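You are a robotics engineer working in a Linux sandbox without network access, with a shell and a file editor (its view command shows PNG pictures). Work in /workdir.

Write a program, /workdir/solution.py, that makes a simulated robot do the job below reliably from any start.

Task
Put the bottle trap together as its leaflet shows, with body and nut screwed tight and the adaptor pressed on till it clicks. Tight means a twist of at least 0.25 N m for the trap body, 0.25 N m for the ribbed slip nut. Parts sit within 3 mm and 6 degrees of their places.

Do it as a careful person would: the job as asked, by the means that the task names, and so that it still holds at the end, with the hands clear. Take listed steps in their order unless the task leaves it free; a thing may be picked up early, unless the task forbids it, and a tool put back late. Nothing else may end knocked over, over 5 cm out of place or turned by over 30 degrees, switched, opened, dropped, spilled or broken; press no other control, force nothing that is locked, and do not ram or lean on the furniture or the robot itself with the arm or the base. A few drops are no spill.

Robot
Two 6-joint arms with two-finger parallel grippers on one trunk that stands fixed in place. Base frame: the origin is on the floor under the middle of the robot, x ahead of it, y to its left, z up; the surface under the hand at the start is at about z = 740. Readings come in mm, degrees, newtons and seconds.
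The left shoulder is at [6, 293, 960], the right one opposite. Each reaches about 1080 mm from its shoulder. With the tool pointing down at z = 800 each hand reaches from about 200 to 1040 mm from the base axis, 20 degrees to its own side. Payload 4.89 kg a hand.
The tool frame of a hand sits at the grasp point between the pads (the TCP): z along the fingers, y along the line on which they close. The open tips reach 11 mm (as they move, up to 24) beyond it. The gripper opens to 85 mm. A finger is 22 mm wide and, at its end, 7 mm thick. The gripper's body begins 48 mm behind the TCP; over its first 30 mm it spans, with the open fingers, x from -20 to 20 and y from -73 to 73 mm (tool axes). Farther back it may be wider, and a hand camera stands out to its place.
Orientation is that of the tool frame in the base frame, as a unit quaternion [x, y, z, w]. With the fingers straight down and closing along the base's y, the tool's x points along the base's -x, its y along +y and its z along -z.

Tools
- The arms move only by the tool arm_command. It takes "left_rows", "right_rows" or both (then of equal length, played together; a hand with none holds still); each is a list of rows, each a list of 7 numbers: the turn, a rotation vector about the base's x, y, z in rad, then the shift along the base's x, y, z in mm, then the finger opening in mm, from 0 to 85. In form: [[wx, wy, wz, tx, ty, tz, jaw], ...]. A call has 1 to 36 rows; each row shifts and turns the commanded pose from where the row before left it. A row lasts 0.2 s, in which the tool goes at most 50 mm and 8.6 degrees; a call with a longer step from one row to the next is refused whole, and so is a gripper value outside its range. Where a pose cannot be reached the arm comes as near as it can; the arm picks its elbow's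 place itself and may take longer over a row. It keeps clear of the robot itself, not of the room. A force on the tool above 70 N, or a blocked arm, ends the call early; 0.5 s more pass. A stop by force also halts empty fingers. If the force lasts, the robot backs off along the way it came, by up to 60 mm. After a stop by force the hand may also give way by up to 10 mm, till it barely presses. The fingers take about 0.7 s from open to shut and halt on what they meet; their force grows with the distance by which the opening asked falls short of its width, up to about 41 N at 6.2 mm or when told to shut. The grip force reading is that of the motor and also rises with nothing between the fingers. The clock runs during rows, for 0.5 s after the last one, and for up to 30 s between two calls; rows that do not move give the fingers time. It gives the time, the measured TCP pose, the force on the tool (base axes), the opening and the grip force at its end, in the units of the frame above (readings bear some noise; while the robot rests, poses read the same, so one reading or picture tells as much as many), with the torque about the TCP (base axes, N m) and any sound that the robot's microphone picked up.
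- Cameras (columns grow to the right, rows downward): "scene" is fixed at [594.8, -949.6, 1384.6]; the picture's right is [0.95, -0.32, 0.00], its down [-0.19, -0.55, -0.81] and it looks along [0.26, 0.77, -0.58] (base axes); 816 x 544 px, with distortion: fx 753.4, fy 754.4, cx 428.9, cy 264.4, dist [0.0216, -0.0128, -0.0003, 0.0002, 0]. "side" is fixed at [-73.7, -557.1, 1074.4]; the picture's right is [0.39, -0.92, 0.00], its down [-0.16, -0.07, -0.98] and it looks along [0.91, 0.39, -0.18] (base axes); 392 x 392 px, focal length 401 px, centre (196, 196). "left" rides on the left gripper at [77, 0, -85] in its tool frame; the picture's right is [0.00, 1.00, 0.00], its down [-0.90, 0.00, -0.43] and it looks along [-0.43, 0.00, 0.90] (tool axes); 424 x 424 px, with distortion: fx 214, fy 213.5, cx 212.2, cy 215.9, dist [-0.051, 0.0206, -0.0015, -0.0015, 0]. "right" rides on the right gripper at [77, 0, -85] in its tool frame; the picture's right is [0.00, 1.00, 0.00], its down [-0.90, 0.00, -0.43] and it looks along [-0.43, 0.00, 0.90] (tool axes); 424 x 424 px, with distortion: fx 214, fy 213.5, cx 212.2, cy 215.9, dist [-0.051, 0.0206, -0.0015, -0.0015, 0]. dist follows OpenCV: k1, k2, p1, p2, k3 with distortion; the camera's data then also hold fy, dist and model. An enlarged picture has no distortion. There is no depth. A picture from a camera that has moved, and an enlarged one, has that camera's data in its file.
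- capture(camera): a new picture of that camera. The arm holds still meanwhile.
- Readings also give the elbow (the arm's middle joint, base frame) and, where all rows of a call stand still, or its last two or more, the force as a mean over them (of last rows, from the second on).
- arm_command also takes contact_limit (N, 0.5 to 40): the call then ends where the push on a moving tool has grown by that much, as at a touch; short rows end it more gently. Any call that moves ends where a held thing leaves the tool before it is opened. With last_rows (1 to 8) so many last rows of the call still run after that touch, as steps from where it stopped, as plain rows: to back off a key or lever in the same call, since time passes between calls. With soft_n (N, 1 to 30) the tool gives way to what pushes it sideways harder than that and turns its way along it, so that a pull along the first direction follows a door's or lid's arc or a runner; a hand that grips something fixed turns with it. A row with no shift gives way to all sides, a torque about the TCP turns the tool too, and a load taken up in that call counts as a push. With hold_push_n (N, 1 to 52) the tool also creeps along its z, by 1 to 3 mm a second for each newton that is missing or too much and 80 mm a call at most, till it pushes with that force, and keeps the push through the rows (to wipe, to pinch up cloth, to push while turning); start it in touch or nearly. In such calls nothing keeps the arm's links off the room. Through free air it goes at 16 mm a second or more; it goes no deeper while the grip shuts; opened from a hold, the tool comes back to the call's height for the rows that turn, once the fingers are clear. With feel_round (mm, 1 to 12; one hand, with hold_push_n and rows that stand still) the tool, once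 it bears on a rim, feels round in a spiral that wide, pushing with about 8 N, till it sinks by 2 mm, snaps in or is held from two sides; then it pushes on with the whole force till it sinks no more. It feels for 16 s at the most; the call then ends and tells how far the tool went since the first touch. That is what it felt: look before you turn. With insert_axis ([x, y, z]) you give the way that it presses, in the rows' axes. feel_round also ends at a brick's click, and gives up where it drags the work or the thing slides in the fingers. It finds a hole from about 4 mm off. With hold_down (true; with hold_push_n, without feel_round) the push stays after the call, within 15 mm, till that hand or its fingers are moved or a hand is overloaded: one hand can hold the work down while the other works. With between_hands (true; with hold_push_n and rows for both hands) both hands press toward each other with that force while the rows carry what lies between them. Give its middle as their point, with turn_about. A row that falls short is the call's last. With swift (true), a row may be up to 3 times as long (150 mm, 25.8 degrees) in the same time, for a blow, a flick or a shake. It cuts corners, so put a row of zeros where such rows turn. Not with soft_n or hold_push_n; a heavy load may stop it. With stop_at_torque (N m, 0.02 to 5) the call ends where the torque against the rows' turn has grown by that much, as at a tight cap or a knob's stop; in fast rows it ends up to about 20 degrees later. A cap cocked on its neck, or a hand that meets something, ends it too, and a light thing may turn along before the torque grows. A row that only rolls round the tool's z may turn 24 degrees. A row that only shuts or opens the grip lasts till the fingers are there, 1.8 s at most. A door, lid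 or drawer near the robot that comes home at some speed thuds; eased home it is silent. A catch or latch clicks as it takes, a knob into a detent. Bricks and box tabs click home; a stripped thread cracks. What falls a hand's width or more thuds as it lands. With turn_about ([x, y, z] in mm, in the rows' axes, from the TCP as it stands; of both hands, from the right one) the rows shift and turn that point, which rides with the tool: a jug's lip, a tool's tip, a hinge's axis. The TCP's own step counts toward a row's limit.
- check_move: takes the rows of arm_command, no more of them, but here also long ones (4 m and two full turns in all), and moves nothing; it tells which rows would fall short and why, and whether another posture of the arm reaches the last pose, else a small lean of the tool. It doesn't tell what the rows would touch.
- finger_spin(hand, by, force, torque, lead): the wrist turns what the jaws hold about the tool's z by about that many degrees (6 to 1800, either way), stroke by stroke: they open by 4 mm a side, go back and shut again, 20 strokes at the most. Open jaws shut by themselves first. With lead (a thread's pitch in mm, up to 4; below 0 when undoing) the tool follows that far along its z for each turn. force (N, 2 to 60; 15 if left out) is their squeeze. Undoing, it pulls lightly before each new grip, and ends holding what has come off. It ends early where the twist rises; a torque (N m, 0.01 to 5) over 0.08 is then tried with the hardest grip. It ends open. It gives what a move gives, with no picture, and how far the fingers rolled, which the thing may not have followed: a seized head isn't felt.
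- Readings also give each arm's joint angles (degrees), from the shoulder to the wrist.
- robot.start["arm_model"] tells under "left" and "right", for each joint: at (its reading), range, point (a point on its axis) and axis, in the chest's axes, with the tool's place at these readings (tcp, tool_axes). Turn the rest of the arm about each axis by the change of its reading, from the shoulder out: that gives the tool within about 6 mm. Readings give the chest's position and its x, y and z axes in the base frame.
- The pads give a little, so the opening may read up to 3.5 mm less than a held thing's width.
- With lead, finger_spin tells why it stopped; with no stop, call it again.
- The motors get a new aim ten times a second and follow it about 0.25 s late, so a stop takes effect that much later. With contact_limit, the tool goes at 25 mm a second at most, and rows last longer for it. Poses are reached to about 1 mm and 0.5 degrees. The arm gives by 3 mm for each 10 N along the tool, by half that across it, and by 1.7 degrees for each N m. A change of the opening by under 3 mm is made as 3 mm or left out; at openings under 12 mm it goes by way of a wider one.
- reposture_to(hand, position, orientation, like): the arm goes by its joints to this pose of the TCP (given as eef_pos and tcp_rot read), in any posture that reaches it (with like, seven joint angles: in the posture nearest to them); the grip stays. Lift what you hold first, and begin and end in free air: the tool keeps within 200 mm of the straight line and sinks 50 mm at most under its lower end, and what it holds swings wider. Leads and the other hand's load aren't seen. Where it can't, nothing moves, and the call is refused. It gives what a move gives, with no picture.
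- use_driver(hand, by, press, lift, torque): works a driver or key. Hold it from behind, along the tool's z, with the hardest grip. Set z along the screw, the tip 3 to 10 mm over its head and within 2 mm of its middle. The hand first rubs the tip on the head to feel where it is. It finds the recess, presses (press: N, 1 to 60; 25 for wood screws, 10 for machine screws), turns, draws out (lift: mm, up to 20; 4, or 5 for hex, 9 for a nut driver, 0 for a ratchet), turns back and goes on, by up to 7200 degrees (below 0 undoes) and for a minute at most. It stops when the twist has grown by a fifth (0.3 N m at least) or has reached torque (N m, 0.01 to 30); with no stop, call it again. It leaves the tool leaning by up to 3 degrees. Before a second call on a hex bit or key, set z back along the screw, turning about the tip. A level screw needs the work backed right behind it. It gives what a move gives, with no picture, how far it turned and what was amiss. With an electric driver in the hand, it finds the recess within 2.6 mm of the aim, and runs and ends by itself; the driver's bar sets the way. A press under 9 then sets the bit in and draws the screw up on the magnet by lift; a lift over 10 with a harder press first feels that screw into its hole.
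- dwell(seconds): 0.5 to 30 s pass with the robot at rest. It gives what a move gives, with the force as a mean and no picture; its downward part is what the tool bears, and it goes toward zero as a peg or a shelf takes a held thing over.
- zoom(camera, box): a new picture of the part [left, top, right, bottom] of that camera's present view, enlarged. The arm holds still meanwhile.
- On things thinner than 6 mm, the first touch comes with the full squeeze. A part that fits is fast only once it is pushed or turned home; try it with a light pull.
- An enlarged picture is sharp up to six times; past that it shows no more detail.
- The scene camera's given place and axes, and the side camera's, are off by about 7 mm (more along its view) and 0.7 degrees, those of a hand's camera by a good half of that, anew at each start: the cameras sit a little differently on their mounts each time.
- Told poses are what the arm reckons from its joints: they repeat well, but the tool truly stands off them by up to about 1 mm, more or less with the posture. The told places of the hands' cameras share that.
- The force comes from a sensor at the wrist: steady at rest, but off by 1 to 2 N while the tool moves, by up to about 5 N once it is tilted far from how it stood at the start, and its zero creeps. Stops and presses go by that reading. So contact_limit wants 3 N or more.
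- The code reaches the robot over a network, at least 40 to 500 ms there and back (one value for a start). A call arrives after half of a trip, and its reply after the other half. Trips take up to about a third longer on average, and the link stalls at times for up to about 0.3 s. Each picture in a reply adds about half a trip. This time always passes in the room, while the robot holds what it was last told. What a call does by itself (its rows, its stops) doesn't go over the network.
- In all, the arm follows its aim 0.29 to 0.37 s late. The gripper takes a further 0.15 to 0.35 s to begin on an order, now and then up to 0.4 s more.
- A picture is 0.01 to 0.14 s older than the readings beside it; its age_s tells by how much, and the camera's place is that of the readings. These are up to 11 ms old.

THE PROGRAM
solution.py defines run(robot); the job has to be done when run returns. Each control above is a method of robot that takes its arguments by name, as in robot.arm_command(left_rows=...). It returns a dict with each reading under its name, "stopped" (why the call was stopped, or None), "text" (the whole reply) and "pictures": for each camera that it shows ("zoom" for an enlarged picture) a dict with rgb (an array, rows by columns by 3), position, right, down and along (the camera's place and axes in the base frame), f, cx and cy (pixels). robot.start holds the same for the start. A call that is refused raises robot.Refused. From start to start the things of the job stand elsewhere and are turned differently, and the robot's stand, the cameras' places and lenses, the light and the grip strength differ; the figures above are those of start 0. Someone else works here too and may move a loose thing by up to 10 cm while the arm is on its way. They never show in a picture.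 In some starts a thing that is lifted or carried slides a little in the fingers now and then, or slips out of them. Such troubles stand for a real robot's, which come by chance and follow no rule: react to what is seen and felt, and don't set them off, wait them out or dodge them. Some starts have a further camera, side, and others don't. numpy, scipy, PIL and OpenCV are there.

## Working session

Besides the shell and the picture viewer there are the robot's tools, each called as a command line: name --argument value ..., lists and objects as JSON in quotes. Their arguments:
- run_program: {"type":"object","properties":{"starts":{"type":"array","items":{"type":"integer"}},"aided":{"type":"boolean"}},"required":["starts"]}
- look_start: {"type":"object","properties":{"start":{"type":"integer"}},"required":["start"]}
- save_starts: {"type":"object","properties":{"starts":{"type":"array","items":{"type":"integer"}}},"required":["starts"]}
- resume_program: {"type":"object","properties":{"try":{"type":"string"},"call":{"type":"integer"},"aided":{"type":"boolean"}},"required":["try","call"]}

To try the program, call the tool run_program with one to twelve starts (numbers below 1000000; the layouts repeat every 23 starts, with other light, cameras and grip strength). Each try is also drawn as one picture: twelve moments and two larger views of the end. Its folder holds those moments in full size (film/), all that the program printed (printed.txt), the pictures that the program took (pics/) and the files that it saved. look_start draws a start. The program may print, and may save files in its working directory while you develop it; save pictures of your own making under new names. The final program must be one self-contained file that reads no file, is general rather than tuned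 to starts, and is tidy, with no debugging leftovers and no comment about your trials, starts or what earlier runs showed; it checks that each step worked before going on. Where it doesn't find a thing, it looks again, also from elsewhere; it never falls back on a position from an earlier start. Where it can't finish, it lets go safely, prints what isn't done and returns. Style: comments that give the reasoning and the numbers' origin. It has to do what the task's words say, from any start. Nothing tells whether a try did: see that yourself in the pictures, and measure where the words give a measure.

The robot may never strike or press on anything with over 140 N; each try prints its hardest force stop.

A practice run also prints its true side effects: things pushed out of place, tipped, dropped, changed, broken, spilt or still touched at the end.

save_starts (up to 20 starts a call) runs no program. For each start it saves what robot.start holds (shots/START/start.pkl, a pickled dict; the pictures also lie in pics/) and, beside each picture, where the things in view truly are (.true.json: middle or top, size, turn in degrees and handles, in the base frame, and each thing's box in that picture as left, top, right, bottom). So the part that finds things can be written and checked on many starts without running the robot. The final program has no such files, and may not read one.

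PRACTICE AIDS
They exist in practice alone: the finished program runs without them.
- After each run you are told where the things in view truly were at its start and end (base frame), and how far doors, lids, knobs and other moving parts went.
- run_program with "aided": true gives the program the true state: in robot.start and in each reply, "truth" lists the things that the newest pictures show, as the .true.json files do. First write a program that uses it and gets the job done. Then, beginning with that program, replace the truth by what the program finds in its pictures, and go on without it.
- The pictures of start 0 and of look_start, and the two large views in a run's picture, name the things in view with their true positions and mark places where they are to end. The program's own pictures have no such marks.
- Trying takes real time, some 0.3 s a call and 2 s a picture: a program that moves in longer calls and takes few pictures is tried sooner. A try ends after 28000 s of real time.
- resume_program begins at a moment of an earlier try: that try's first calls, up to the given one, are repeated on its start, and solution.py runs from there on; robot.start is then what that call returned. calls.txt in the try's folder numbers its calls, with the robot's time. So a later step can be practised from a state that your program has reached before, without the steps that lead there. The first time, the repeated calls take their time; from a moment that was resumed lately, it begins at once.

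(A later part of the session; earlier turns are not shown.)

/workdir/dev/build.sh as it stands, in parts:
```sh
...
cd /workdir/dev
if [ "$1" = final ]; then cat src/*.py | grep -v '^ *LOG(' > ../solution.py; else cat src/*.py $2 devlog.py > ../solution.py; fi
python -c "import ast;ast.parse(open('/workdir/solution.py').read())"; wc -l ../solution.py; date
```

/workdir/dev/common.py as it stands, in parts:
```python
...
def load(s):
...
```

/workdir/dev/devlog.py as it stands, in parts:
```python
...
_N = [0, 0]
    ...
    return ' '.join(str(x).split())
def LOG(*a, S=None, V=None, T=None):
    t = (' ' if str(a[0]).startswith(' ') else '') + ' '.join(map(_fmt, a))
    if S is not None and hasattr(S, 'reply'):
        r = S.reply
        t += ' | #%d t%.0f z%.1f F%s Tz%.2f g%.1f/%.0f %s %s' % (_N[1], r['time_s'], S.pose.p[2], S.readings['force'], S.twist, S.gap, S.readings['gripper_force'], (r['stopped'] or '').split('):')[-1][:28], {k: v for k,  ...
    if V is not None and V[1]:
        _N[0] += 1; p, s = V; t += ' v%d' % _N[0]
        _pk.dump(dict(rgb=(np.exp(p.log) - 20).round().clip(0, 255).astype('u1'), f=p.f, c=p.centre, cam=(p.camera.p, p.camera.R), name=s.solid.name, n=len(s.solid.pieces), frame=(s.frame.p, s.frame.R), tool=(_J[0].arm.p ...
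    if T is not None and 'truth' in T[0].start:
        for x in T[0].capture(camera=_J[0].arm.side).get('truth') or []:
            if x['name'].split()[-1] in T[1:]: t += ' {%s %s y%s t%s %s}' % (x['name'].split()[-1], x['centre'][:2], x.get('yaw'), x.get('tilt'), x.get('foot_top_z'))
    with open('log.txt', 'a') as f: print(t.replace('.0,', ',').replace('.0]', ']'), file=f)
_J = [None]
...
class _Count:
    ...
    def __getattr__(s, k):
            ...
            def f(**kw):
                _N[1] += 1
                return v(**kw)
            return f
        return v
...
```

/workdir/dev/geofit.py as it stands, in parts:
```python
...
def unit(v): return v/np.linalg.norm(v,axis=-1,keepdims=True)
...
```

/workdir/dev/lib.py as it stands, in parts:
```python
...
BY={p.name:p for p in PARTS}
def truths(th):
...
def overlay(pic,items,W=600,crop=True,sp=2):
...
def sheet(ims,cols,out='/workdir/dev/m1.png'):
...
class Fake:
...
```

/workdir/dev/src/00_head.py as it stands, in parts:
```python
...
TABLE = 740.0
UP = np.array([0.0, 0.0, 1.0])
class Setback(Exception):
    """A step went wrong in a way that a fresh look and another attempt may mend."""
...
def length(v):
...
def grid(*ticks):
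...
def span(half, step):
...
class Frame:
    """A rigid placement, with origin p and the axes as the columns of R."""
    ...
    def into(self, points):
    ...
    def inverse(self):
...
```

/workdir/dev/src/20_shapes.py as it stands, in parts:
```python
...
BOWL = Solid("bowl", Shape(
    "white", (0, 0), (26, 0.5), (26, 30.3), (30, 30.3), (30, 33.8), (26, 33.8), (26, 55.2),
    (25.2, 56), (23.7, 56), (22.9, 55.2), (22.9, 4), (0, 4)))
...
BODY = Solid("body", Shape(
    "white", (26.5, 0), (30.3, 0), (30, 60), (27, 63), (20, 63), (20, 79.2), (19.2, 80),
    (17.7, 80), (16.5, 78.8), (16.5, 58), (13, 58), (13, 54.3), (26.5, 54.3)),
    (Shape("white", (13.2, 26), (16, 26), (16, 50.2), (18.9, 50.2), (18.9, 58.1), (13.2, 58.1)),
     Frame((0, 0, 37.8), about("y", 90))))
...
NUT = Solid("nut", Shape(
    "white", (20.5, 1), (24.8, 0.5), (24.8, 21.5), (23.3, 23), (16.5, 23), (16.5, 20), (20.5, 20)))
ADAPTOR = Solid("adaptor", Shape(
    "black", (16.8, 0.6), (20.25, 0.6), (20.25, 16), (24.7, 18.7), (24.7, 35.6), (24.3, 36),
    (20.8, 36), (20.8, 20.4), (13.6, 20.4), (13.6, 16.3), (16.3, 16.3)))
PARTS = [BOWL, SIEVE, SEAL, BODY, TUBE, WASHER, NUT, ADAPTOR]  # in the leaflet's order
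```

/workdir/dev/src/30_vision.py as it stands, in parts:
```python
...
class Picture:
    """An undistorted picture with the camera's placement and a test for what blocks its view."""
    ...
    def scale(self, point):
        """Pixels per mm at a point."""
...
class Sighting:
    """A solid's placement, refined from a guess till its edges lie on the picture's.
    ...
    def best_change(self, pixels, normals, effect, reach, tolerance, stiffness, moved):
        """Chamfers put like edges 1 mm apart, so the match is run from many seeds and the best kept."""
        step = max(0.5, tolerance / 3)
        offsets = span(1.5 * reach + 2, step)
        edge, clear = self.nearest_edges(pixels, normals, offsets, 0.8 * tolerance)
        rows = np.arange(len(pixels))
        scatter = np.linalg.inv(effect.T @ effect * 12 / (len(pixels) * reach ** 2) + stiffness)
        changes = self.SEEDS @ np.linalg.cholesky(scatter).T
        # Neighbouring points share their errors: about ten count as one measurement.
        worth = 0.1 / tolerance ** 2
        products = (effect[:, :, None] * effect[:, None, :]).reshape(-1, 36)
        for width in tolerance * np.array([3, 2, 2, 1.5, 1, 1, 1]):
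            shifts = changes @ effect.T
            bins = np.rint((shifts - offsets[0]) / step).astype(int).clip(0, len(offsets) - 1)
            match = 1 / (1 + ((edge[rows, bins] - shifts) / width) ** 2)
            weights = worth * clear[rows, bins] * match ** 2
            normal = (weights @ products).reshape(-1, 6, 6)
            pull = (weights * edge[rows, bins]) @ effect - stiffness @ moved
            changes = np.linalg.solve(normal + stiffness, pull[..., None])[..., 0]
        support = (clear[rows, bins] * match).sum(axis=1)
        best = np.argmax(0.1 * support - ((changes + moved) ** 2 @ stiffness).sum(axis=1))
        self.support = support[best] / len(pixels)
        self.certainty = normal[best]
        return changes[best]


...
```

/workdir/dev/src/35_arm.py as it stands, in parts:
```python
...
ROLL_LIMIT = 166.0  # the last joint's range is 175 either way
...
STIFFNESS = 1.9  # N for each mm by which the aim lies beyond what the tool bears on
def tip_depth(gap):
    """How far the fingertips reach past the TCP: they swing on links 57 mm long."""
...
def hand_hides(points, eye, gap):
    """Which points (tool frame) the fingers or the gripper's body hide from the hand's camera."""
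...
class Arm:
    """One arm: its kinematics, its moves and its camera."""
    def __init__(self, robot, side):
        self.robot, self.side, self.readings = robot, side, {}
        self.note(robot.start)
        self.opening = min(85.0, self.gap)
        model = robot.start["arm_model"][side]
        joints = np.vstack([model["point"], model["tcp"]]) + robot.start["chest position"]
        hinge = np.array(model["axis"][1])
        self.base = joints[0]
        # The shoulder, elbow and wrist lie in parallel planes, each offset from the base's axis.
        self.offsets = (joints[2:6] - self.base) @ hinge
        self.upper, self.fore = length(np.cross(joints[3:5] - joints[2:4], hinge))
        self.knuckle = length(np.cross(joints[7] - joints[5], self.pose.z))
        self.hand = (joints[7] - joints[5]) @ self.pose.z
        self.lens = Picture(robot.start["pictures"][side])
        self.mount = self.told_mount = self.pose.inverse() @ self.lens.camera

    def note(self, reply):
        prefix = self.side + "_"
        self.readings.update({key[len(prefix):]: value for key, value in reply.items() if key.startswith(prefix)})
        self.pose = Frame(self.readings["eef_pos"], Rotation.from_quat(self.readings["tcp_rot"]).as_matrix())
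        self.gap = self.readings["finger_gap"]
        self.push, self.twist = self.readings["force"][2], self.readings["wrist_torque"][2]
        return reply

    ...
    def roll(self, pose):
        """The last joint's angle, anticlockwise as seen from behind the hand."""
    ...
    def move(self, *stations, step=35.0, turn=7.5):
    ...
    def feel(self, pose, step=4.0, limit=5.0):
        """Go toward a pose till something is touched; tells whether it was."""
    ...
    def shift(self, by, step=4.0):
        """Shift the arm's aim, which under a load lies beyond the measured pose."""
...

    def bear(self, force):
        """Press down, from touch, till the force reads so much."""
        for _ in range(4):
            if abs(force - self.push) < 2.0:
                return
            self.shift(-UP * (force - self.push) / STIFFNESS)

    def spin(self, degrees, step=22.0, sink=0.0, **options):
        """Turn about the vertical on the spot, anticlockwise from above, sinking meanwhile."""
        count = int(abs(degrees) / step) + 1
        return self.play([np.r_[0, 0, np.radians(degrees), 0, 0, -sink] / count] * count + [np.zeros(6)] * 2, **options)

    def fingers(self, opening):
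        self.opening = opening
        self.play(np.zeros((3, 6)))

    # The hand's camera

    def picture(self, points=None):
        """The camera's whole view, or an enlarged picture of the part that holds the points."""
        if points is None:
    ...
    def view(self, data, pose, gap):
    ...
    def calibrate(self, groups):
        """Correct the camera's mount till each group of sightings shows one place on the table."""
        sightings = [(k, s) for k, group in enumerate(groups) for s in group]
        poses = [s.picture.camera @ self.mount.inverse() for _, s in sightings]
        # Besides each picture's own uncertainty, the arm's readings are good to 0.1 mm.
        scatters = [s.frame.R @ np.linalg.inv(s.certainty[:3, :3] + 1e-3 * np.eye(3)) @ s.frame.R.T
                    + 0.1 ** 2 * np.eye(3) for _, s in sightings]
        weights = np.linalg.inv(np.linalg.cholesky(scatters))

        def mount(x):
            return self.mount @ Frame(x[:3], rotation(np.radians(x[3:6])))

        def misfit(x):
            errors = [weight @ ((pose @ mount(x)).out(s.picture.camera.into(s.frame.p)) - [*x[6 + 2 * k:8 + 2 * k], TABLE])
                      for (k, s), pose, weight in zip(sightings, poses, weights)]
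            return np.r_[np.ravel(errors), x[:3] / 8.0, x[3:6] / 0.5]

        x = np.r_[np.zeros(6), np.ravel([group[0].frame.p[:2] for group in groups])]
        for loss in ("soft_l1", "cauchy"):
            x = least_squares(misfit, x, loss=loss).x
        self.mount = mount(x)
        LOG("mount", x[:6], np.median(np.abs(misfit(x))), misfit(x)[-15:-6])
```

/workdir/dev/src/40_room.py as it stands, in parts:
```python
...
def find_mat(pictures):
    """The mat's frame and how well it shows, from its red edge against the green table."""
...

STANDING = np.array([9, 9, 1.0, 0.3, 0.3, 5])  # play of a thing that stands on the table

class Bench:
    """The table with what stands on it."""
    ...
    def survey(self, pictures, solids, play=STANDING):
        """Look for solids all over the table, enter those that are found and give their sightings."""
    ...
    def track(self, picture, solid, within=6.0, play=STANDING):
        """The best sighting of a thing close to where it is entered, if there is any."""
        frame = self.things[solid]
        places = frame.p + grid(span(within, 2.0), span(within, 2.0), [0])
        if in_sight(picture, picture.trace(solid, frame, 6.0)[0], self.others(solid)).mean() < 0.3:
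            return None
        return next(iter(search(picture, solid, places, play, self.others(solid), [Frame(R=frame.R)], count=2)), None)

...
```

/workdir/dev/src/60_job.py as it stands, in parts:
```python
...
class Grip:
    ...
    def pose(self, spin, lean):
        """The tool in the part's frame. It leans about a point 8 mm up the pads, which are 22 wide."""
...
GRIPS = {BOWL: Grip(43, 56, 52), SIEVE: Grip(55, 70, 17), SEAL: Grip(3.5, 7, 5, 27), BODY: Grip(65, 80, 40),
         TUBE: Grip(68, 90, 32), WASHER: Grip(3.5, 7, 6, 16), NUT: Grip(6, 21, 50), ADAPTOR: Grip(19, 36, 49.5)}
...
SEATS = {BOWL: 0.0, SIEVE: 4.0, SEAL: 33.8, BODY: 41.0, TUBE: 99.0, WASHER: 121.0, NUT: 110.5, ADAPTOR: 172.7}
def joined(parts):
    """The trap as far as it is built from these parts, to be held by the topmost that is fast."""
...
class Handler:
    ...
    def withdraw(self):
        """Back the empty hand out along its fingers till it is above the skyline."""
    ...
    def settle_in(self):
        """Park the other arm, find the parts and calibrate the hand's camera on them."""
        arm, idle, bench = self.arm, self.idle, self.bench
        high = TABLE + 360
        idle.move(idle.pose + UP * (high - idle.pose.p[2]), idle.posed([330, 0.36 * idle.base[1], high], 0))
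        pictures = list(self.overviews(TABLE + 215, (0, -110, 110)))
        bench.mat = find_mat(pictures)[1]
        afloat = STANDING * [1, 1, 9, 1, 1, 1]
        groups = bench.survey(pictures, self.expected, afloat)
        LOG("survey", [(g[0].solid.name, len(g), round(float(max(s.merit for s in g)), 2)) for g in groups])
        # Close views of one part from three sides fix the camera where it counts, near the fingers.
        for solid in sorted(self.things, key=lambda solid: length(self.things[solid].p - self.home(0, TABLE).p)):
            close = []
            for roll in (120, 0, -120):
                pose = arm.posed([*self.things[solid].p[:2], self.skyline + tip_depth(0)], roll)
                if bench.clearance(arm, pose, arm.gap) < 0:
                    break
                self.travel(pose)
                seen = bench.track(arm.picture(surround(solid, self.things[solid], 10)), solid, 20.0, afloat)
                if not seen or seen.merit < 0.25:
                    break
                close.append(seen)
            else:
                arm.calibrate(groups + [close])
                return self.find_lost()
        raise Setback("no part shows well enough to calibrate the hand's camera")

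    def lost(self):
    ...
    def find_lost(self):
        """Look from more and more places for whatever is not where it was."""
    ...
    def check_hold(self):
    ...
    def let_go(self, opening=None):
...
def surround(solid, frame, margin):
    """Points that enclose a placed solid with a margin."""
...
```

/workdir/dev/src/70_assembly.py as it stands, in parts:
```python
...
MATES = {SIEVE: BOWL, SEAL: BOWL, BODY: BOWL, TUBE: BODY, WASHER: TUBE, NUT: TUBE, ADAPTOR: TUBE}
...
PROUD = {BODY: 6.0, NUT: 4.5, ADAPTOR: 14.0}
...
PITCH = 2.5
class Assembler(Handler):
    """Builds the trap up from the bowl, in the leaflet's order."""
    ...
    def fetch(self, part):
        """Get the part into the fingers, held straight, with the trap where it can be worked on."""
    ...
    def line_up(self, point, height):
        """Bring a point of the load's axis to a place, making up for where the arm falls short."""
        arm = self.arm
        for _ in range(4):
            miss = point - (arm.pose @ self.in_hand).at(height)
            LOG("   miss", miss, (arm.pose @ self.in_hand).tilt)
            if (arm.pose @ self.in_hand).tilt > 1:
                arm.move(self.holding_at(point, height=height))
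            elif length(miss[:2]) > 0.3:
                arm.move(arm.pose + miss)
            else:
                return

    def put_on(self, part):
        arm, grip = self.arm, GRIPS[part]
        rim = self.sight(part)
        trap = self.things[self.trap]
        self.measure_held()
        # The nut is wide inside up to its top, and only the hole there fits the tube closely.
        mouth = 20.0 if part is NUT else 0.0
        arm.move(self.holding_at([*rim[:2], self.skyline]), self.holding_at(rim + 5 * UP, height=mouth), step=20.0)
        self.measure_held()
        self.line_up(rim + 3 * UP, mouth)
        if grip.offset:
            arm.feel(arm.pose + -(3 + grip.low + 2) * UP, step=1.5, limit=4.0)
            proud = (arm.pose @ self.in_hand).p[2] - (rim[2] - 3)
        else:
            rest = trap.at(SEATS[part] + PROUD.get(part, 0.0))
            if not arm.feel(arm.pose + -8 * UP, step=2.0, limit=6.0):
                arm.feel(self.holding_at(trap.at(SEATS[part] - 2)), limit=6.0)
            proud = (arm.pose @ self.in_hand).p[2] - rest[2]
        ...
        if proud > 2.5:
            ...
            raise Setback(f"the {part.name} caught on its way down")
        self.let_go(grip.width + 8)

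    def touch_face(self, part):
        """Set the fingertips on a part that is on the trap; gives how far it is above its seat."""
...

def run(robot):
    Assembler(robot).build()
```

```bash
cd /workdir/dev && cat common.py | head -40 && cat > t_c16.py <<'E'
from lib import *
import json
st,th=load(10);T=truths(th)
arm=Arm(Fake(st),'right')
def V(n):
    d=json.load(open(f'../runs/016_start10/pics/{n}.json'));d['rgb']=cv2.imread(f'../runs/016_start10/pics/{n}.png')[:,:,::-1]
    return arm.view(d,Picture(d).camera@arm.told_mount.inverse(),85)
ov=[V(n) for n in('004_right','006_right','009_right')]
b=Bench(find_mat(ov)[1]);af=STANDING*[1,1,9,1,1,1]
G=b.survey(ov,PARTS,af)
for g in G: print(g[0].solid.name,*[(s.frame.p-T[s.solid].p,round(float(s.merit),2)) for s in g])
cl=[V(n) for n in('012_zoom','015_zoom','018_zoom')]
c=np.mean([p.camera.p for p in cl],0);sol=min(T,key=lambda s:length((T[s].p-c)[:2]));print(sol.name)
ims=[]
for p in cl:
    s=b.track(p,sol,20.,af);print(s.frame.p-T[sol].p,s.merit,s.support);ims.append(overlay(p,[(sol,s.frame)],450))
sheet(ims,3)
E
python t_c16.py
```

```text
import pickle,json,glob,numpy as np,cv2
def load(s):
    d=pickle.load(open(f'/workdir/shots/{s}/start.pkl','rb'))
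    th={}
    for f in glob.glob(f'/workdir/shots/{s}/pics/*.true.json'):
        for t in json.load(open(f))['things']: th[t['name']]=t
    return d,th
def loadpic(f):
    p=json.load(open(f.replace('.png','.json')))
    p={k:(np.array(v) if isinstance(v,list) else v) for k,v in p.items()}
    p['rgb']=cv2.imread(f)[:,:,::-1].copy()
    return p
def proj(p,X):
    X=np.asarray(X,float)-p['position']
    z=X@p['along']; x=X@p['right']/z; y=X@p['down']/z
    if 'dist' in p:
        k1,k2,p1,p2,k3=p['dist']; r=x*x+y*y; g=1+k1*r+k2*r*r+k3*r**3
        x,y=x*g+2*p1*x*y+p2*(r+2*x*x),y*g+p1*(r+2*y*y)+2*p2*x*y
    return np.stack([p['cx']+p['f']*x,p['cy']+p.get('fy',p['f'])*y],-1)
def ray(p,uv):
    uv=np.asarray(uv,float).reshape(-1,1,2)
    K=np.array([[p['f'],0,p['cx']],[0,p.get('fy',p['f']),p['cy']],[0,0,1]])
    n=cv2.undistortPoints(uv,K,np.asarray(p.get('dist',np.zeros(5)),float)).reshape(-1,2)
    d=n[:,:1]*p['right']+n[:,1:]*p['down']+p['along']
    return (d/np.linalg.norm(d,axis=1,keepdims=True)).squeeze()
def tframe(th):
    t=th['wooden linen tray']; a=np.radians(t['yaw']+90)
    return np.array(t['centre'][:2]+[0.]),np.array([[np.cos(a),np.sin(a),0],[-np.sin(a),np.cos(a),0],[0,0,1]])
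nut (array([-5.04,  1.75,  3.57]), 0.41) (array([1.53, 2.24, 2.85]), 0.37) (array([-1.78, -3.98,  3.44]), 0.45)
body (array([-7.15,  1.1 ,  6.07]), 0.38) (array([1.01, 2.87, 3.12]), 0.42) (array([-2.31, -4.58,  3.37]), 0.39)
tube (array([-2.3 ,  1.85, -0.84]), 0.4) (array([2.74, 2.46, 0.24]), 0.32) (array([-1.48, -2.98,  1.35]), 0.4)
bowl (array([-5.29,  2.94,  4.41]), 0.35) (array([1.53, 4.85, 7.26]), 0.37) (array([-1.67, -2.61,  4.66]), 0.34)
washer (array([-6.88,  2.36,  2.45]), 0.24) (array([2.71, 0.43, 0.08]), 0.34) (array([-0.88, -3.61, -0.57]), 0.35)
seal (array([-5.13,  1.91,  0.34]), 0.3) (array([ 1.06,  2.45, -1.11]), 0.28) (array([-2.87, -2.71, -0.4 ]), 0.31)
sieve (array([-5.67,  1.82,  0.06]), 0.16) (array([0.14, 2.36, 0.24]), 0.3) (array([-4.51, -2.55,  0.82]), 0.33)
adaptor (array([-4.68,  1.39, -0.43]), 0.14) (array([ 0.59,  1.52, -0.44]), 0.22) (array([-2.91, -3.6 , -0.65]), 0.21)
seal
[-0.25 -3.97  2.22] 0.5459096861167662 0.5743280774352845
[-5.78  0.82  2.38] 0.5608697233847235 0.6024368423137527
[1.23 3.4  2.24] 0.5214246057880442 0.5571201960147895
```

```bash
cd /workdir/dev && python - <<'E'
import re
def sub(f,a,b):
    s=open(f).read(); assert s.count(a)==1,(f,a,s.count(a)); open(f,'w').write(s.replace(a,b))
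f='src/35_arm.py'
sub(f,'''        self.mount = mount(x)
        LOG("mount", x[:6], np.median(np.abs(misfit(x))), misfit(x)[-15:-6])
''','''        LOG("mount", x[:6], np.median(np.abs(misfit(x))), misfit(x)[-15:-6])
        self.mount = mount(x)
        return x[6:].reshape(-1, 2)
''')
sub(f,'''        """Correct the camera's mount till each group of sightings shows one place on the table."""''','''        """Correct the camera's mount till each group of sightings shows one place on the table; gives those."""''')
sub(f,'''        # Besides each picture's own uncertainty, the arm's readings are good to 0.1 mm.
        scatters = [s.frame.R @ np.linalg.inv(s.certainty[:3, :3] + 1e-3 * np.eye(3)) @ s.frame.R.T
                    + 0.1 ** 2 * np.eye(3) for _, s in sightings]
''','''        # A sighting is good to half a pixel across the view and, going by size, to 1 % along it.
        rays = [s.frame.p - s.picture.camera.p for _, s in sightings]
        scatters = [(0.1 + 0.5 / s.picture.scale(s.frame.p)) ** 2 * np.eye(3) + 0.01 ** 2 * np.outer(ray, ray)
                    for (_, s), ray in zip(sightings, rays)]
''')
sub(f,'''    def bear(self, force):
        """Press down, from touch, till the force reads so much."""
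        for _ in range(4):
            if abs(force - self.push) < 2.0:
                return
            self.shift(-UP * (force - self.push) / STIFFNESS)
''','''    def bear(self, force):
        """Press down, from touch, with so much force."""
        start = self.pose.p[2]
        for _ in range(4):
            if abs(force - self.push) < 2.5:
                return
            self.shift(-UP * min(force - self.push, 35.0) / STIFFNESS)
            if self.pose.p[2] < start - 6:
                raise Setback("the work gave way under the hand")

    def ease(self):
        """Take the push off. The aim stays where it is put, so the hand would drop as it opens."""
        if self.push > 2:
            self.shift(UP * (self.push - 1) / STIFFNESS, step=8.0)

    def tare(self):
        """Take the present readings for no load, since the sensor's zero creeps."""
        self.zero = np.array([self.readings["force"][2], self.readings["wrist_torque"][2]])
        self.push = self.twist = 0.0
''')
sub(f,'''        self.push, self.twist = self.readings["force"][2], self.readings["wrist_torque"][2]
''','''        self.push, self.twist = [self.readings["force"][2], self.readings["wrist_torque"][2]] - self.zero
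''')
sub(f,'''        self.robot, self.side, self.readings = robot, side, {}
''','''        self.robot, self.side, self.readings, self.zero = robot, side, {}, np.zeros(2)
''')
sub(f,'self.mount = self.told_mount = ','self.mount = ')
sub('src/30_vision.py','''        self.certainty = normal[best]
''','')
f='src/40_room.py'
sub(f,'places = frame.p + grid(span(within, 2.0), span(within, 2.0), [0])','places = grid(frame.p[0] + span(within, 2.0), frame.p[1] + span(within, 2.0), [TABLE])')
sub(f,'[9, 9, 1.0, 0.3, 0.3, 5]','[9, 9, 0.5, 0.3, 0.3, 5]')
f='src/60_job.py'
sub(f,'STANDING * [1, 1, 9, 1, 1, 1]','STANDING + [0, 0, 9, 0, 0, 0]')
sub(f,'''                arm.calibrate(groups + [close])
''','''                for group, place in zip(groups, arm.calibrate(groups + [close])):
                    self.things[group[0].solid] = Frame([*place, TABLE], self.things[group[0].solid].R)
''')
f='src/70_assembly.py'
s=open(f).read()
s=s[:s.index('    def touch_face')]
s=s.replace('''                arm.move(arm.pose + miss)
''','''                arm.move(arm.pose + (miss - 0.25 * unit(miss * [1, 1, 0])))  # A short move overshoots.
''').replace('''        self.let_go(grip.width + 8)
''','''        if part not in PROUD:
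            self.let_go(grip.width + 8)
''').replace('''        self.line_up(rim + 3 * UP, mouth)
''','''        self.line_up(rim + 3 * UP, mouth)
        arm.tare()
''')
s=re.sub(r'# The face on which.*\nFACES = .*\n','''# Measured: how far each thread turns from its start to its seat.
TURNS = {BODY: 740.0, NUT: 650.0}
# The height of the face on which the fingertips press a screwed part down.
FACES = {BODY: 63.0, NUT: 23.0}
''',s)
s+='''    def run_down(self, part):
        """Turn a part, which is held on the start of its thread, down to its seat stroke by stroke.

        Pressed on the mat, the bowl holds 0.0066 N m for each newton; the threads run with 0.05.
        """
        arm, grip, left = self.arm, GRIPS[part], TURNS[part] + 40
        while True:
            turn = min(left, arm.roll(arm.pose) + ROLL_LIMIT)
            arm.bear(14.0)
            arm.spin(-turn, sink=PITCH * turn / 360)
            LOG("  turned", turn, S=arm, T=(self.robot, part.name, "bowl"))
            arm.ease()
            arm.fingers(grip.width + 10)
            arm.tare()
            left -= turn
            arm.spin(min(left + 120, 2 * ROLL_LIMIT) - ROLL_LIMIT - arm.roll(arm.pose))
            if left <= 0:
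                self.held = None
                return
            arm.fingers(0.0)
            self.check_hold()

    def tighten(self, part):
        arm = self.arm
        seated = TABLE + SEATS[part] + FACES[part] + tip_depth(40)
        if part is NUT:
            arm.move(arm.pose + UP * (seated + 8 - arm.pose.p[2]))
        arm.fingers(44.0 if part is BODY else 36.0)
        arm.tare()
        arm.feel(arm.pose + UP * (seated - 4 - arm.pose.p[2]), step=2.0)
        LOG("  touch", arm.pose.p[2] - seated, S=arm)
        arm.bear(12.0)
        LOG("  bear", arm.pose.p[2] - seated, S=arm)
        arm.fingers(0.0 if part is BODY else 28.0)
        LOG("  shut", arm.pose.p[2] - seated, S=arm)
        arm.bear(58.0)
        LOG("  pressed", arm.pose.p[2] - seated, S=arm)
        for _ in range(3):
            arm.spin(-20, step=5.0)
            LOG("  twist", S=arm, T=(self.robot, part.name, "bowl", "tube"))
        arm.ease()
        LOG("  eased", S=arm)
        arm.fingers(GRIPS[part].opening)

    def click(self, part):
        arm = self.arm
        for k in range(9):
            arm.shift(-4 * UP, 1.5)
            LOG("  push", (arm.pose @ self.in_hand).p[2], S=arm)
            if arm.push > 36:
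                break
        arm.ease()
        self.let_go()

    def inspect(self, part):
        self.withdraw()
        picture = self.arm.picture(surround(self.trap, self.things[self.trap], 10))
        seen = self.bench.track(picture, self.trap, 8.0)
        LOG("after", part.name, seen and (seen.merit, seen.support, seen.shown, seen.frame.p), V=(picture, seen), T=(self.robot, part.name, MATES[part].name))
        if seen and seen.merit > 0.15:
            self.things[self.trap] = seen.frame
            others = [(other, seen.frame + SEATS[other] * UP) for other in self.built if other is not part]
            seen = Sighting(picture, part, seen.frame + SEATS[part] * UP, np.array([0.7, 0.7, 2, 2, 2, 1]), others)
            LOG("   seat", seen.merit, seen.support, seen.shown, seen.frame.p, seen.frame.tilt)

    def add(self, part):
        LOG("STATE", part.name, J=self)
        if self.held is not part:
            self.fetch(part)
        self.put_on(part)
        LOG("STATE on", part.name, J=self)
        self.fasten(part)

    def fasten(self, part):
        if part in TURNS:
            self.run_down(part)
            self.tighten(part)
        if part is ADAPTOR:
            self.click(part)
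        self.built.append(part)
        self.expected.remove(part)
        frame = self.things.pop(self.trap)
        self.expected[0] = joined(self.built)
        self.things[self.trap] = frame
        self.inspect(part)

    def recover(self):
        if self.held and self.arm.gap < 2:
            self.held = None
        if not self.held:
            self.withdraw()
            self.find_lost()

    def build(self):
        self.settle_in()
        self.go_on()

    def go_on(self):
        for part in PARTS[len(self.built):]:
            for attempt in range(3):
                try:
                    self.add(part)
                    break
                except Setback as trouble:
                    LOG("SETBACK", trouble, S=self.arm, T=(self.robot, part.name, "bowl"), J=self)
                    self.recover()
                    if self.lost():
                        return
            else:
                return


def run(robot):
    Assembler(robot).build()
'''
open(f,'w').write(s)

f='devlog.py'
sub(f,'def LOG(*a, S=None, V=None, T=None):\n','''class _P(_pk.Pickler):
    def persistent_id(s, o):
        if isinstance(o, _Count): return 'robot'
        if isinstance(o, Solid): return o.name if o in PARTS else 'trap'
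        if isinstance(o, type) and globals().get(o.__name__) is o: return 'class ' + o.__name__
        if getattr(o, '__name__', '') == '<lambda>': return 'lambda'
def _restore(path, robot, n):
    trap = joined(PARTS[:n]) if n > 1 else BOWL
    class U(_pk.Unpickler):
        def persistent_load(s, k):
            if k.startswith('class '): return globals()[k[6:]]
            return {'robot': robot, 'trap': trap, 'lambda': lambda p: np.zeros(len(p), bool), **{p.name: p for p in PARTS}}[k]
    import io, base64, zlib
    j = U(io.BytesIO(zlib.decompress(base64.b64decode(path))) if len(path) > 500 else open(path, 'rb')).load(); _J[0] = j
    return j
def LOG(*a, S=None, V=None, T=None, J=None):
    if J is not None:
        _P(open('state%d_%d.pkl' % (_N[1], len(J.built)), 'wb')).dump(J)
        if str(a[0]).startswith('STATE'): return
''')
sub(f,'''                return v(**kw)
''','''                r = v(**kw)
                with open('rec.pkl', 'ab') as o: _pk.dump((k, kw, r), o)
                return r
''')
sub(f,'''def run(robot):
''','''def run(robot):
    with open('rec.pkl', 'wb') as o: _pk.dump(('start', {}, robot.start), o)
''')
E
./build.sh dev; grep -n "put_on" -A28 src/70_assembly.py | sed -n 1,32p
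```

```text
1420 ../solution.py
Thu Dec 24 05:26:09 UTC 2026
96:    def put_on(self, part):
97-        arm, grip = self.arm, GRIPS[part]
98-        rim = self.sight(part)
99-        trap = self.things[self.trap]
100-        self.measure_held()
101-        # The nut is wide inside up to its top, and only the hole there fits the tube closely.
102-        mouth = 20.0 if part is NUT else 0.0
103-        arm.move(self.holding_at([*rim[:2], self.skyline]), self.holding_at(rim + 5 * UP, height=mouth), step=20.0)
104-        self.measure_held()
105-        self.line_up(rim + 3 * UP, mouth)
106-        arm.tare()
107-        if grip.offset:
108-            arm.feel(arm.pose + -(3 + grip.low + 2) * UP, step=1.5, limit=4.0)
109-            proud = (arm.pose @ self.in_hand).p[2] - (rim[2] - 3)
110-        else:
111-            rest = trap.at(SEATS[part] + PROUD.get(part, 0.0))
112-            if not arm.feel(arm.pose + -8 * UP, step=2.0, limit=6.0):
113-                arm.feel(self.holding_at(trap.at(SEATS[part] - 2)), limit=6.0)
114-            proud = (arm.pose @ self.in_hand).p[2] - rest[2]
115-        LOG("put", part.name, "proud", proud, (arm.pose @ self.in_hand).p - trap.p, S=arm)
116-        if proud > 2.5:
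117-            arm.move(arm.pose + UP * (self.skyline - (arm.pose @ self.in_hand).p[2]), step=10.0)
118-            raise Setback(f"the {part.name} caught on its way down")
119-        if part not in PROUD:
120-            self.let_go(grip.width + 8)
121-
122-    def run_down(self, part):
123-        """Turn a part, which is held on the start of its thread, down to its seat stroke by stroke.
124-
--
191:        self.put_on(part)
192-        LOG("STATE on", part.name, J=self)
```

run_program --starts '[3]' --aided true

```text
start 3: the program ran to its end; ended at 403 s after 254 calls; force stops 0; side effects: none; picture: runs/017_start3/film.png
truly, at the start (base frame, mm): trap bowl middle [814.0, -380.0, 768.0], turned -127.0 degrees; scrap sieve middle [911.0, -442.0, 775.0], turned -134.0 degrees; bowl seal middle [938.0, -325.0, 743.0], turned -95.0 degrees; inlet tube middle [806.0, -488.0, 785.0], turned -128.0 degrees; tube washer middle [906.0, -195.0, 743.0], turned 132.0 degrees; trap body middle [642.0, -314.0, 780.0], turned -14.0 degrees; ribbed slip nut middle [809.0, -239.0, 752.0], turned -28.0 degrees; waste adaptor middle [762.0, -179.0, 758.0], turned -63.0 degrees; hand towel middle [445.0, -703.0, 760.0], its own corners [[540.0, -741.0, 741.0], [509.0, -649.0, 741.0], [290.0, -704.0, 741.0], [461.0, -685.0, 768.0]], 24% lying open; wooden linen tray middle [643.0, -601.0, 751.0], turned -135.0 degrees
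truly, at the end (base frame, mm): trap bowl middle [815.0, -375.0, 768.0], turned 90.0 degrees; scrap sieve middle [815.0, -374.0, 779.0], turned 84.0 degrees; bowl seal middle [815.0, -375.0, 777.0], turned 118.0 degrees; inlet tube middle [815.0, -374.0, 884.0], turned 158.0 degrees; tube washer middle [793.0, -330.0, 743.0], turned 108.0 degrees; trap body middle [801.0, -379.0, 821.0], turned -163.0 degrees; ribbed slip nut middle [815.0, -375.0, 864.0], turned -7.0 degrees; waste adaptor middle [815.0, -374.0, 931.0], turned -78.0 degrees; wooden linen tray middle [643.0, -601.0, 751.0], turned -135.0 degrees; leaflet middle [1101.0, -573.0, 873.0], turned -135.0 degrees
```

```bash
cd /workdir; grep -v "^ miss" runs/017_start3/log.txt | cut -c1-260
```

```text
survey [('sieve', 3, 0.57), ('nut', 3, 0.49), ('seal', 3, 0.47), ('bowl', 3, 0.46), ('body', 3, 0.51), ('washer', 3, 0.47), ('adaptor', 3, 0.4), ('tube', 2, 0.35)]
mount [-0.56 1.81 4.22 -0.02 -0.23 -0.1 ] 0.36 [ 0.4 -0.18 -0.38 -0.32 0.35 0.13 0.1 0.45 0.22]
picked sieve [ 0.35 -0.05 -0.31] lean 0.05 roll -124.45 | #18 t52 z820.2 F[-0.3, 0, 0.8] Tz0.02 g16.8/33  
 trap (0.68 0.71 1.00 [0.86 0.55 0.32]) v1
 rim bowl 0.73 [-0.08 0.04 56.21] 0.10 v2
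 held sieve merit 0.61 0.66 0.80 moved [ 0.26 0.08 -0.69] axis [ 0.19 -0.55] v3
 held sieve merit 0.59 0.63 0.80 moved [-0.06 0.02 0.07] axis [ 0.21 -0.56] v4
put sieve proud -0.13 [ 0.52 -0.27 3.87] | #27 t66 z823.9 F[-1.2, 0.4, 4.3] Tz0.00 g16.8/33  
after sieve (0.43 0.65 0.98 [ 813.87 -380.14 740.51]) v5 {bowl [814, -380] y-127.0 t0 [740, 796]} {sieve [814, -380] y-134.0 t0 [744, 814]}
 seat 0.38 0.71 0.64 [ 813.95 -379.9 744.98] 0.31
 table at -1.01
picked seal [1.01 0.74 2.21] lean 0.04 roll -131.27 | #37 t80 z766.4 F[-0.4, 0.2, 0.2] Tz0.00 g5.6/32  
 trap (0.32 0.65 1.00 [-0.25 -0.09 -0.22]) v6
 rim bowl 0.72 [ 0.03 0.14 56.09] 0.20 v7
 held seal merit 0.43 0.68 0.56 moved [ 0.62 0.26 -1.92] axis [0.71 1.62] v8
 held seal merit 0.46 0.67 0.56 moved [ 0.03 0.01 -0.15] axis [0.87 1.65] v9
put seal proud 1.65 [-0.35 -0.13 54.74] | #48 t94 z820.2 F[-0.4, 0, 0.6] Tz0.00 g5.6/32  the force on the tool chang 
after seal (0.52 0.67 0.94 [ 811.53 -377.84 740.26]) v10 {bowl [812, -378] y-128.0 t0 [740, 796]} {seal [812, -378] y-98.0 t0 [774, 781]}
 seat 0.44 0.82 0.52 [ 811.54 -377.76 774.29] 0.68
picked body [ 0.64 -0.3 -0.4 ] lean 0.15 roll -131.24 | #57 t107 z828.4 F[-0.8, 0.3, 0.6] Tz0.00 g38.4/33  
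 trap (0.55 0.67 1.00 [0.19 0.64 0.18]) v11
 rim bowl 0.73 [-0.01 0.22 56.35] 0.22 v12
 held body merit 0.34 0.64 0.84 moved [-0.29 -0.26 0.06] axis [ 0.36 -0.53] v13
 held body merit 0.45 0.62 0.84 moved [ 0.2 -0.11 -0.16] axis [ 0.28 -0.44] v14
put body proud 0.34 [ 0.34 0.43 47.34] | #69 t123 z875.5 F[-0.2, 0.3, 0.6] Tz0.00 g38.4/33  the force on the tool chang 
 turned 39.76 | #71 t126 z875.0 F[-1.1, 0.8, 13.8] Tz0.01 g38.4/33   {bowl [812, -377] y-128.0 t0 [740, 796]} {body [821, -388] y-53.0 t0 [786, 867]}
 turned 331.56 | #78 t141 z872.6 F[0, -1, 11.1] Tz0.00 g38.7/33   {bowl [812, -378] y-140.0 t0 [740, 796]} {body [825, -383] y-25.0 t0 [784, 864]}
 turned 332.00 | #85 t156 z868.4 F[0.8, -1, 10.5] Tz0.00 g38.7/34   {bowl [813, -378] y-153.0 t0 [740, 796]} {body [827, -376] y5.0 t0 [781, 861]}
 turned 76.68 | #92 t168 z867.0 F[0, -0.4, 13.3] Tz0.03 g40.0/34   {bowl [813, -376] y177.0 t0 [740, 796]} {body [817, -390] y-72.0 t0 [781, 861]}
 touch -1.10 | #98 t175 z865.9 F[-0.2, -0.1, 1.2] Tz0.00 g44.0/0  the force on the tool chang 
 bear -1.50 | #99 t176 z865.5 F[-2.6, 0.1, 11.9] Tz0.01 g44.8/3  
 shut -0.80 | #100 t178 z866.2 F[-3, -0.9, 13.7] Tz0.01 g40.0/33  
 pressed -0.90 | #102 t181 z866.1 F[-9.3, -0.4, 58.9] Tz0.01 g40.0/33  
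 twist | #103 t183 z866.1 F[-2.2, 0.2, 58.3] Tz0.21 g40.0/32   {bowl [816, -376] y161.0 t0 [740, 796]} {tube [806, -488] y-128.0 t0 [740, 830]} {body [816, -390] y-91.0 t0 [781, 861]}
 twist | #105 t186 z866.1 F[-3.1, -4.3, 58.6] Tz0.24 g40.0/32   {bowl [816, -377] y141.0 t0 [740, 796]} {tube [806, -488] y-128.0 t0 [740, 830]} {body [811, -391] y-111.0 t0 [781, 861]}
 twist | #107 t188 z866.0 F[-4.2, -1.8, 58.9] Tz0.22 g40.0/32   {bowl [816, -377] y122.0 t0 [740, 796]} {tube [806, -488] y-128.0 t0 [740, 830]} {body [806, -387] y-131.0 t0 [781, 861]}
 eased | #109 t190 z866.2 F[0.2, -0.6, 2.4] Tz0.00 g40.0/33  
after body (0.53 0.61 1.00 [ 813.34 -374.98 740.42]) v15 {bowl [813, -375] y122.0 t0 [740, 796]} {body [804, -386] y-131.0 t0 [781, 861]}
 seat 0.54 0.64 0.98 [ 813.34 -374.91 781.47] 0.11
picked tube [ 0.16 -0.42 -0.57] lean 0.03 roll -104.48 | #118 t203 z832.5 F[-0.6, 0, 0.9] Tz0.00 g31.7/34  
 trap (0.45 0.69 1.00 [-0.22 0.43 0.14]) v16
 rim body 0.73 [ 0.04 -0.32 121.04] 0.14 v17
 held tube merit 0.39 0.72 0.84 moved [-0.02 -0.51 -0.75] axis [0.36 0.17] v18
 held tube merit 0.09 0.44 0.88 moved [1.51 0.1 6.33] axis [-3.33 -0.32] v19
SETBACK the tube does not show in the fingers | #124 t210 z957.5 F[-0.6, 0.1, 0.4] Tz-0.01 g31.7/33   {bowl [813, -375] y122.0 t0 [740, 796]} {tube [813, -374] y-113.0 t1 [865, 955]}
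 trap (0.45 0.68 1.00 [ 0.68 -0.44 0.06]) v20
 rim body 0.72 [ -0.09 -0.29 121.05] 0.15 v21
 held tube merit 0.39 0.71 0.84 moved [-0.02 0.02 0.13] axis [0.3 0.12] v22
 held tube merit 0.16 0.74 0.84 moved [ 0. -0.04 0.06] axis [0.27 0.16] v23
put tube proud 0.11 [-0.25 0.37 99.11] | #136 t224 z931.5 F[-1.5, -0.5, 5.2] Tz-0.01 g31.7/34  
after tube (0.49 0.60 1.00 [ 813.75 -375.28 740.29]) v24 {tube [813, -374] y-113.0 t0 [839, 929]} {body [804, -386] y-131.0 t0 [781, 861]}
 seat 0.25 0.68 0.89 [ 813.42 -374.61 839.57] 0.43
 table at -0.95
picked washer [ 0.7 -0.24 0.95] lean 0.01 roll 99.07 | #146 t243 z767.5 F[-1, -0.2, 0.2] Tz-0.02 g6.1/33  
 trap (0.57 0.58 1.00 [-0.88 -0.69 0.14]) v25
 rim tube 0.70 [ 0.34 1.17 189.18] 0.70 v26
 held washer merit 0.54 0.64 0.53 moved [-5.37 -0.7 5.36] axis [4.73 2.41] v27
 held washer merit 0.55 0.66 0.54 moved [-0.27 -0.04 0.3 ] axis [5.12 2.69] v28
put washer proud -2.14 [ 0.23 1.22 184.04] | #154 t254 z958.6 F[-0.8, -0.1, 0.8] Tz0.02 g6.1/33  
after washer (0.38 0.51 0.95 [ 812.84 -375.25 740.27]) v29 {tube [813, -374] y-113.0 t0 [839, 929]} {washer [812, -379] y123.0 t39 [907, 946]}
 seat 0.02 0.45 0.52 [ 812.55 -374.71 862.26] 0.98
picked nut [-0.07 0.25 0.25] lean 0.04 roll 116.43 | #163 t268 z767.2 F[-0.7, 0, 0.8] Tz-0.02 g48.3/33  
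 trap (0.36 0.50 1.00 [-0.21 -0.25 0.37]) v30
 rim tube 0.56 [ 0.14 1.31 189.16] 0.71 v31
 held nut merit 0.24 0.73 0.92 moved [ 0.11 0.21 -0.22] axis [0.1 0.27] v32
 held nut merit 0.33 0.66 0.85 moved [ 0.91 0.22 -0.11] axis [-3.63 -0.66] v33
put nut proud 58.79 [ 0.6 0.91 173.79] | #174 t281 z941.0 F[-0.4, 0.1, 3.3] Tz0.02 g48.0/33  the force on the tool chang 
SETBACK the nut caught on its way down | #175 t283 z968.9 F[-0.9, 0, 0.1] Tz-0.01 g48.0/33   {bowl [814, -373] y121.0 t0 [740, 796]} {nut [813, -373] y-44.0 t1 [941, 965]}
 trap (0.66 0.67 1.00 [0.78 2.36 0.06]) v34
 rim tube 0.68 [ 0.54 0.38 189.05] 0.38 v35
 held nut merit 0.16 0.74 0.85 moved [ 0.17 -0.01 -0.17] axis [-4.17 -0.62] v36
 held nut merit 0.31 0.72 0.85 moved [0.03 0.01 0.04] axis [-4.27 -0.62] v37
put nut proud 0.05 [ 0.37 0.79 115.05] | #187 t298 z882.2 F[-0.7, 0.2, 1.3] Tz0.00 g48.0/33  the force on the tool chang 
 turned 278.83 | #189 t303 z881.1 F[-0.6, -0.4, 13.4] Tz0.04 g48.0/33   {bowl [815, -374] y-49.0 t0 [740, 796]} {nut [815, -374] y37.0 t0 [854, 877]}
 turned 332.55 | #196 t319 z881.0 F[-0.5, 0.4, 17.5] Tz0.04 g48.8/34   {bowl [815, -373] y103.0 t0 [740, 796]} {nut [815, -373] y102.0 t0 [853, 876]}
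 turned 78.62 | #203 t331 z881.2 F[-0.7, -0.8, 15.4] Tz0.06 g49.6/34   {bowl [816, -375] y90.0 t0 [740, 796]} {nut [816, -375] y52.0 t0 [853, 876]}
 touch 2.90 | #210 t340 z899.4 F[-0.5, -0.1, 1.5] Tz0.01 g36.8/0  the force on the tool chang 
 bear 2.40 | #211 t342 z898.9 F[-0.7, 0.5, 12.5] Tz0.01 g36.5/3  
 shut 3.30 | #212 t344 z899.8 F[-1.3, 1, 13.4] Tz0.01 g31.2/9  
 pressed 2.90 | #214 t347 z899.4 F[-8, -0.2, 57.3] Tz0.02 g32.0/13  
 twist | #215 t349 z899.3 F[-5.8, 0.3, 57.8] Tz0.06 g31.2/11   {bowl [816, -374] y91.0 t0 [740, 796]} {tube [817, -374] y-162.0 t0 [839, 929]} {nut [816, -374] y33.0 t0 [852, 876]}
 twist | #217 t351 z899.1 F[-3.1, -1.2, 58.1] Tz0.05 g30.7/10   {bowl [816, -374] y90.0 t0 [740, 796]} {tube [817, -374] y178.0 t0 [839, 929]} {nut [816, -374] y13.0 t0 [852, 876]}
 twist | #219 t354 z898.7 F[-4.1, -0.4, 56.2] Tz0.06 g30.7/10   {bowl [817, -374] y90.0 t0 [740, 796]} {tube [817, -374] y159.0 t0 [839, 929]} {nut [817, -374] y-7.0 t0 [852, 875]}
 eased | #221 t356 z899.6 F[0.8, -0.2, 5.1] Tz0.00 g30.7/9  
after nut (0.29 0.54 1.00 [ 814.01 -373.87 740.68]) v38 {tube [814, -375] y158.0 t0 [839, 929]} {nut [814, -374] y-7.0 t0 [852, 875]}
 seat 0.15 0.54 0.62 [ 814.04 -373.87 852.7 ] 0.24
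picked adaptor [ 0.4 0.17 -0.48] lean 0.08 roll -113.50 | #230 t370 z780.8 F[-0.8, 0.3, 1] Tz0.01 g48.8/34  
 trap (0.54 0.59 1.00 [-0.04 0.06 -0.51]) v39
 rim tube 0.69 [ -0.84 -0.67 189.01] 0.64 v40
 held adaptor merit 0.46 0.62 0.93 moved [-0.01 0.06 -0.35] axis [ 0.65 -0.17] v41
 held adaptor merit 0.33 0.63 0.93 moved [-0.09 0.02 0.05] axis [ 0.84 -0.19] v42
put adaptor proud -9.03 [ -0.87 -0.24 177.67] | #242 t386 z958.4 F[-0.5, 0.2, 0.7] Tz0.00 g48.8/33  the force on the tool chang 
 push 917.73 | #243 t388 z958.3 F[-1, 0.5, 8.2] Tz-0.01 g48.8/33  
 push 917.53 | #244 t390 z958.1 F[-1.7, 0.3, 12.7] Tz-0.01 g48.8/34  
 push 912.83 | #245 t391 z953.4 F[-1.2, 0.8, 12.6] Tz-0.01 g48.8/34  {'heard': 'snap'}
 push 912.73 | #246 t392 z953.3 F[-2.2, 1.1, 18.6] Tz-0.01 g48.8/34  
 push 912.03 | #247 t394 z952.6 F[-2.7, 0.9, 25] Tz0.00 g48.8/34  
 push 911.33 | #248 t396 z951.9 F[-2.8, 1.1, 30.4] Tz0.01 g48.8/34  
 push 911.03 | #249 t397 z951.6 F[-3.1, 1.2, 36.9] Tz0.00 g48.8/34  
after adaptor (0.38 0.58 1.00 [ 815.21 -374.63 740.23]) v43 {tube [815, -374] y158.0 t0 [839, 929]} {adaptor [815, -374] y-78.0 t0 [913, 949]}
 seat 0.46 0.70 0.95 [ 814.78 -374.34 912.93] 0.25
cpu 33.07
```

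```bash
cd /workdir/dev && cat t_v.py; python - <<'E'
from lib import *
st,th=load(3)
for s in('left','right'):
    m=st['arm_model'][s];print(m['range'],m['at'])
E
python t_v.py ../runs/017_start3 8 27 28 29 19 33 2>&1 | tail -3
```

```text
from lib import *
out,st,side=pickle.load(open(f'../runs/015_start9/e1.pkl','rb'));T=truths({t['name']:t for o in out for t in o[5]})
arm=Arm(Fake(st),side);arm.mount=arm.mount@Frame([1.5,3.2,-10.3],rotation(np.radians([-.25,-.03,-.1])));ims=[]
for o in out:
    if o[0]=='over':
        pic=arm.view(o[1],Frame(o[2],o[3]),o[4]);im=cv2.resize((255*((np.exp(pic.log)-20).clip(0,255)/255)**.7).astype('u1')[:,:,::-1],None,fx=1.5,fy=1.5,interpolation=cv2.INTER_CUBIC)
        ims.append(boxes_on(im,pic,Frame(o[2],o[3]),85,1.5,4) if len(ims)==0 else im)
        for p in (ADAPTOR,WASHER):
            for x in search(pic,p,T[p].p+grid(span(6,2),span(6,2),[0]),STANDING,count=1): print(p.name,x.support,x.shown,colour_match(pic,p,x.frame),x.frame.p-T[p].p)
sheet(ims,3)
[[-170.0, 170.0], [-95.0, 112.0], [0.0, 0.0], [2.0, 164.0], [-66.0, 273.0], [-170.0, 170.0], [-175.0, 175.0]] [22.89, 14.25, 0.0, 79.69, 93.96, 90.02, 22.88]
[[-170.0, 170.0], [-95.0, 112.0], [0.0, 0.0], [2.0, 164.0], [-66.0, 273.0], [-170.0, 170.0], [-175.0, 175.0]] [-33.48, -4.31, 0.0, 103.63, 99.29, 90.0, -33.48]
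washer 0.4264683650720274 1.0 0.5048538970900918 [-1.88 -0.71 -0.01]
adaptor 0.5309250584530079 1.0 0.4382861023237325 [ 1.11  1.42 -0.06]
adaptor 0.5545623191643129 1.0 0.6424454828660435 [ 0.43  0.45 -0.05]
```

```bash
cd /workdir/dev && cat >> lib.py <<'E'
def loadv(run,n):
    d=pickle.load(open(f'{run}/v{n}.pkl','rb'));tool=Frame(*d['tool']);cam=Frame(*d['cam']);eye=tool.into(cam.p)
    pic=Picture(dict(rgb=d['rgb'],f=d['f'],cx=d['c'][0]+.5,cy=d['c'][1]+.5),cam,lambda P:hand_hides(tool.into(P),eye,d['gap']))
    sol=BY.get(d['name']) or [j for j in (joined(PARTS[:k]) for k in range(2,9)) if len(j.pieces)==d['n']][0]
    return pic,sol,Frame(*d['frame']),tool,d['gap']
def records(run):
    o=[];f=open(f'{run}/rec.pkl','rb')
    try:
        while True:o.append(pickle.load(f))
    except EOFError: return o
E
cat > v.py <<'E'
from lib import *
ims=[]
for n in sys.argv[2:]:
    pic,s,f,_,_=loadv(sys.argv[1],n.rstrip('r'));ims.append(overlay(pic,[] if n[-1]=='r' else [(s,f)],460))
sheet(ims,min(3,len(ims)))
E
python v.py ../runs/017_start3 8 27 28 29 19 33
```

```text
(no output)
```

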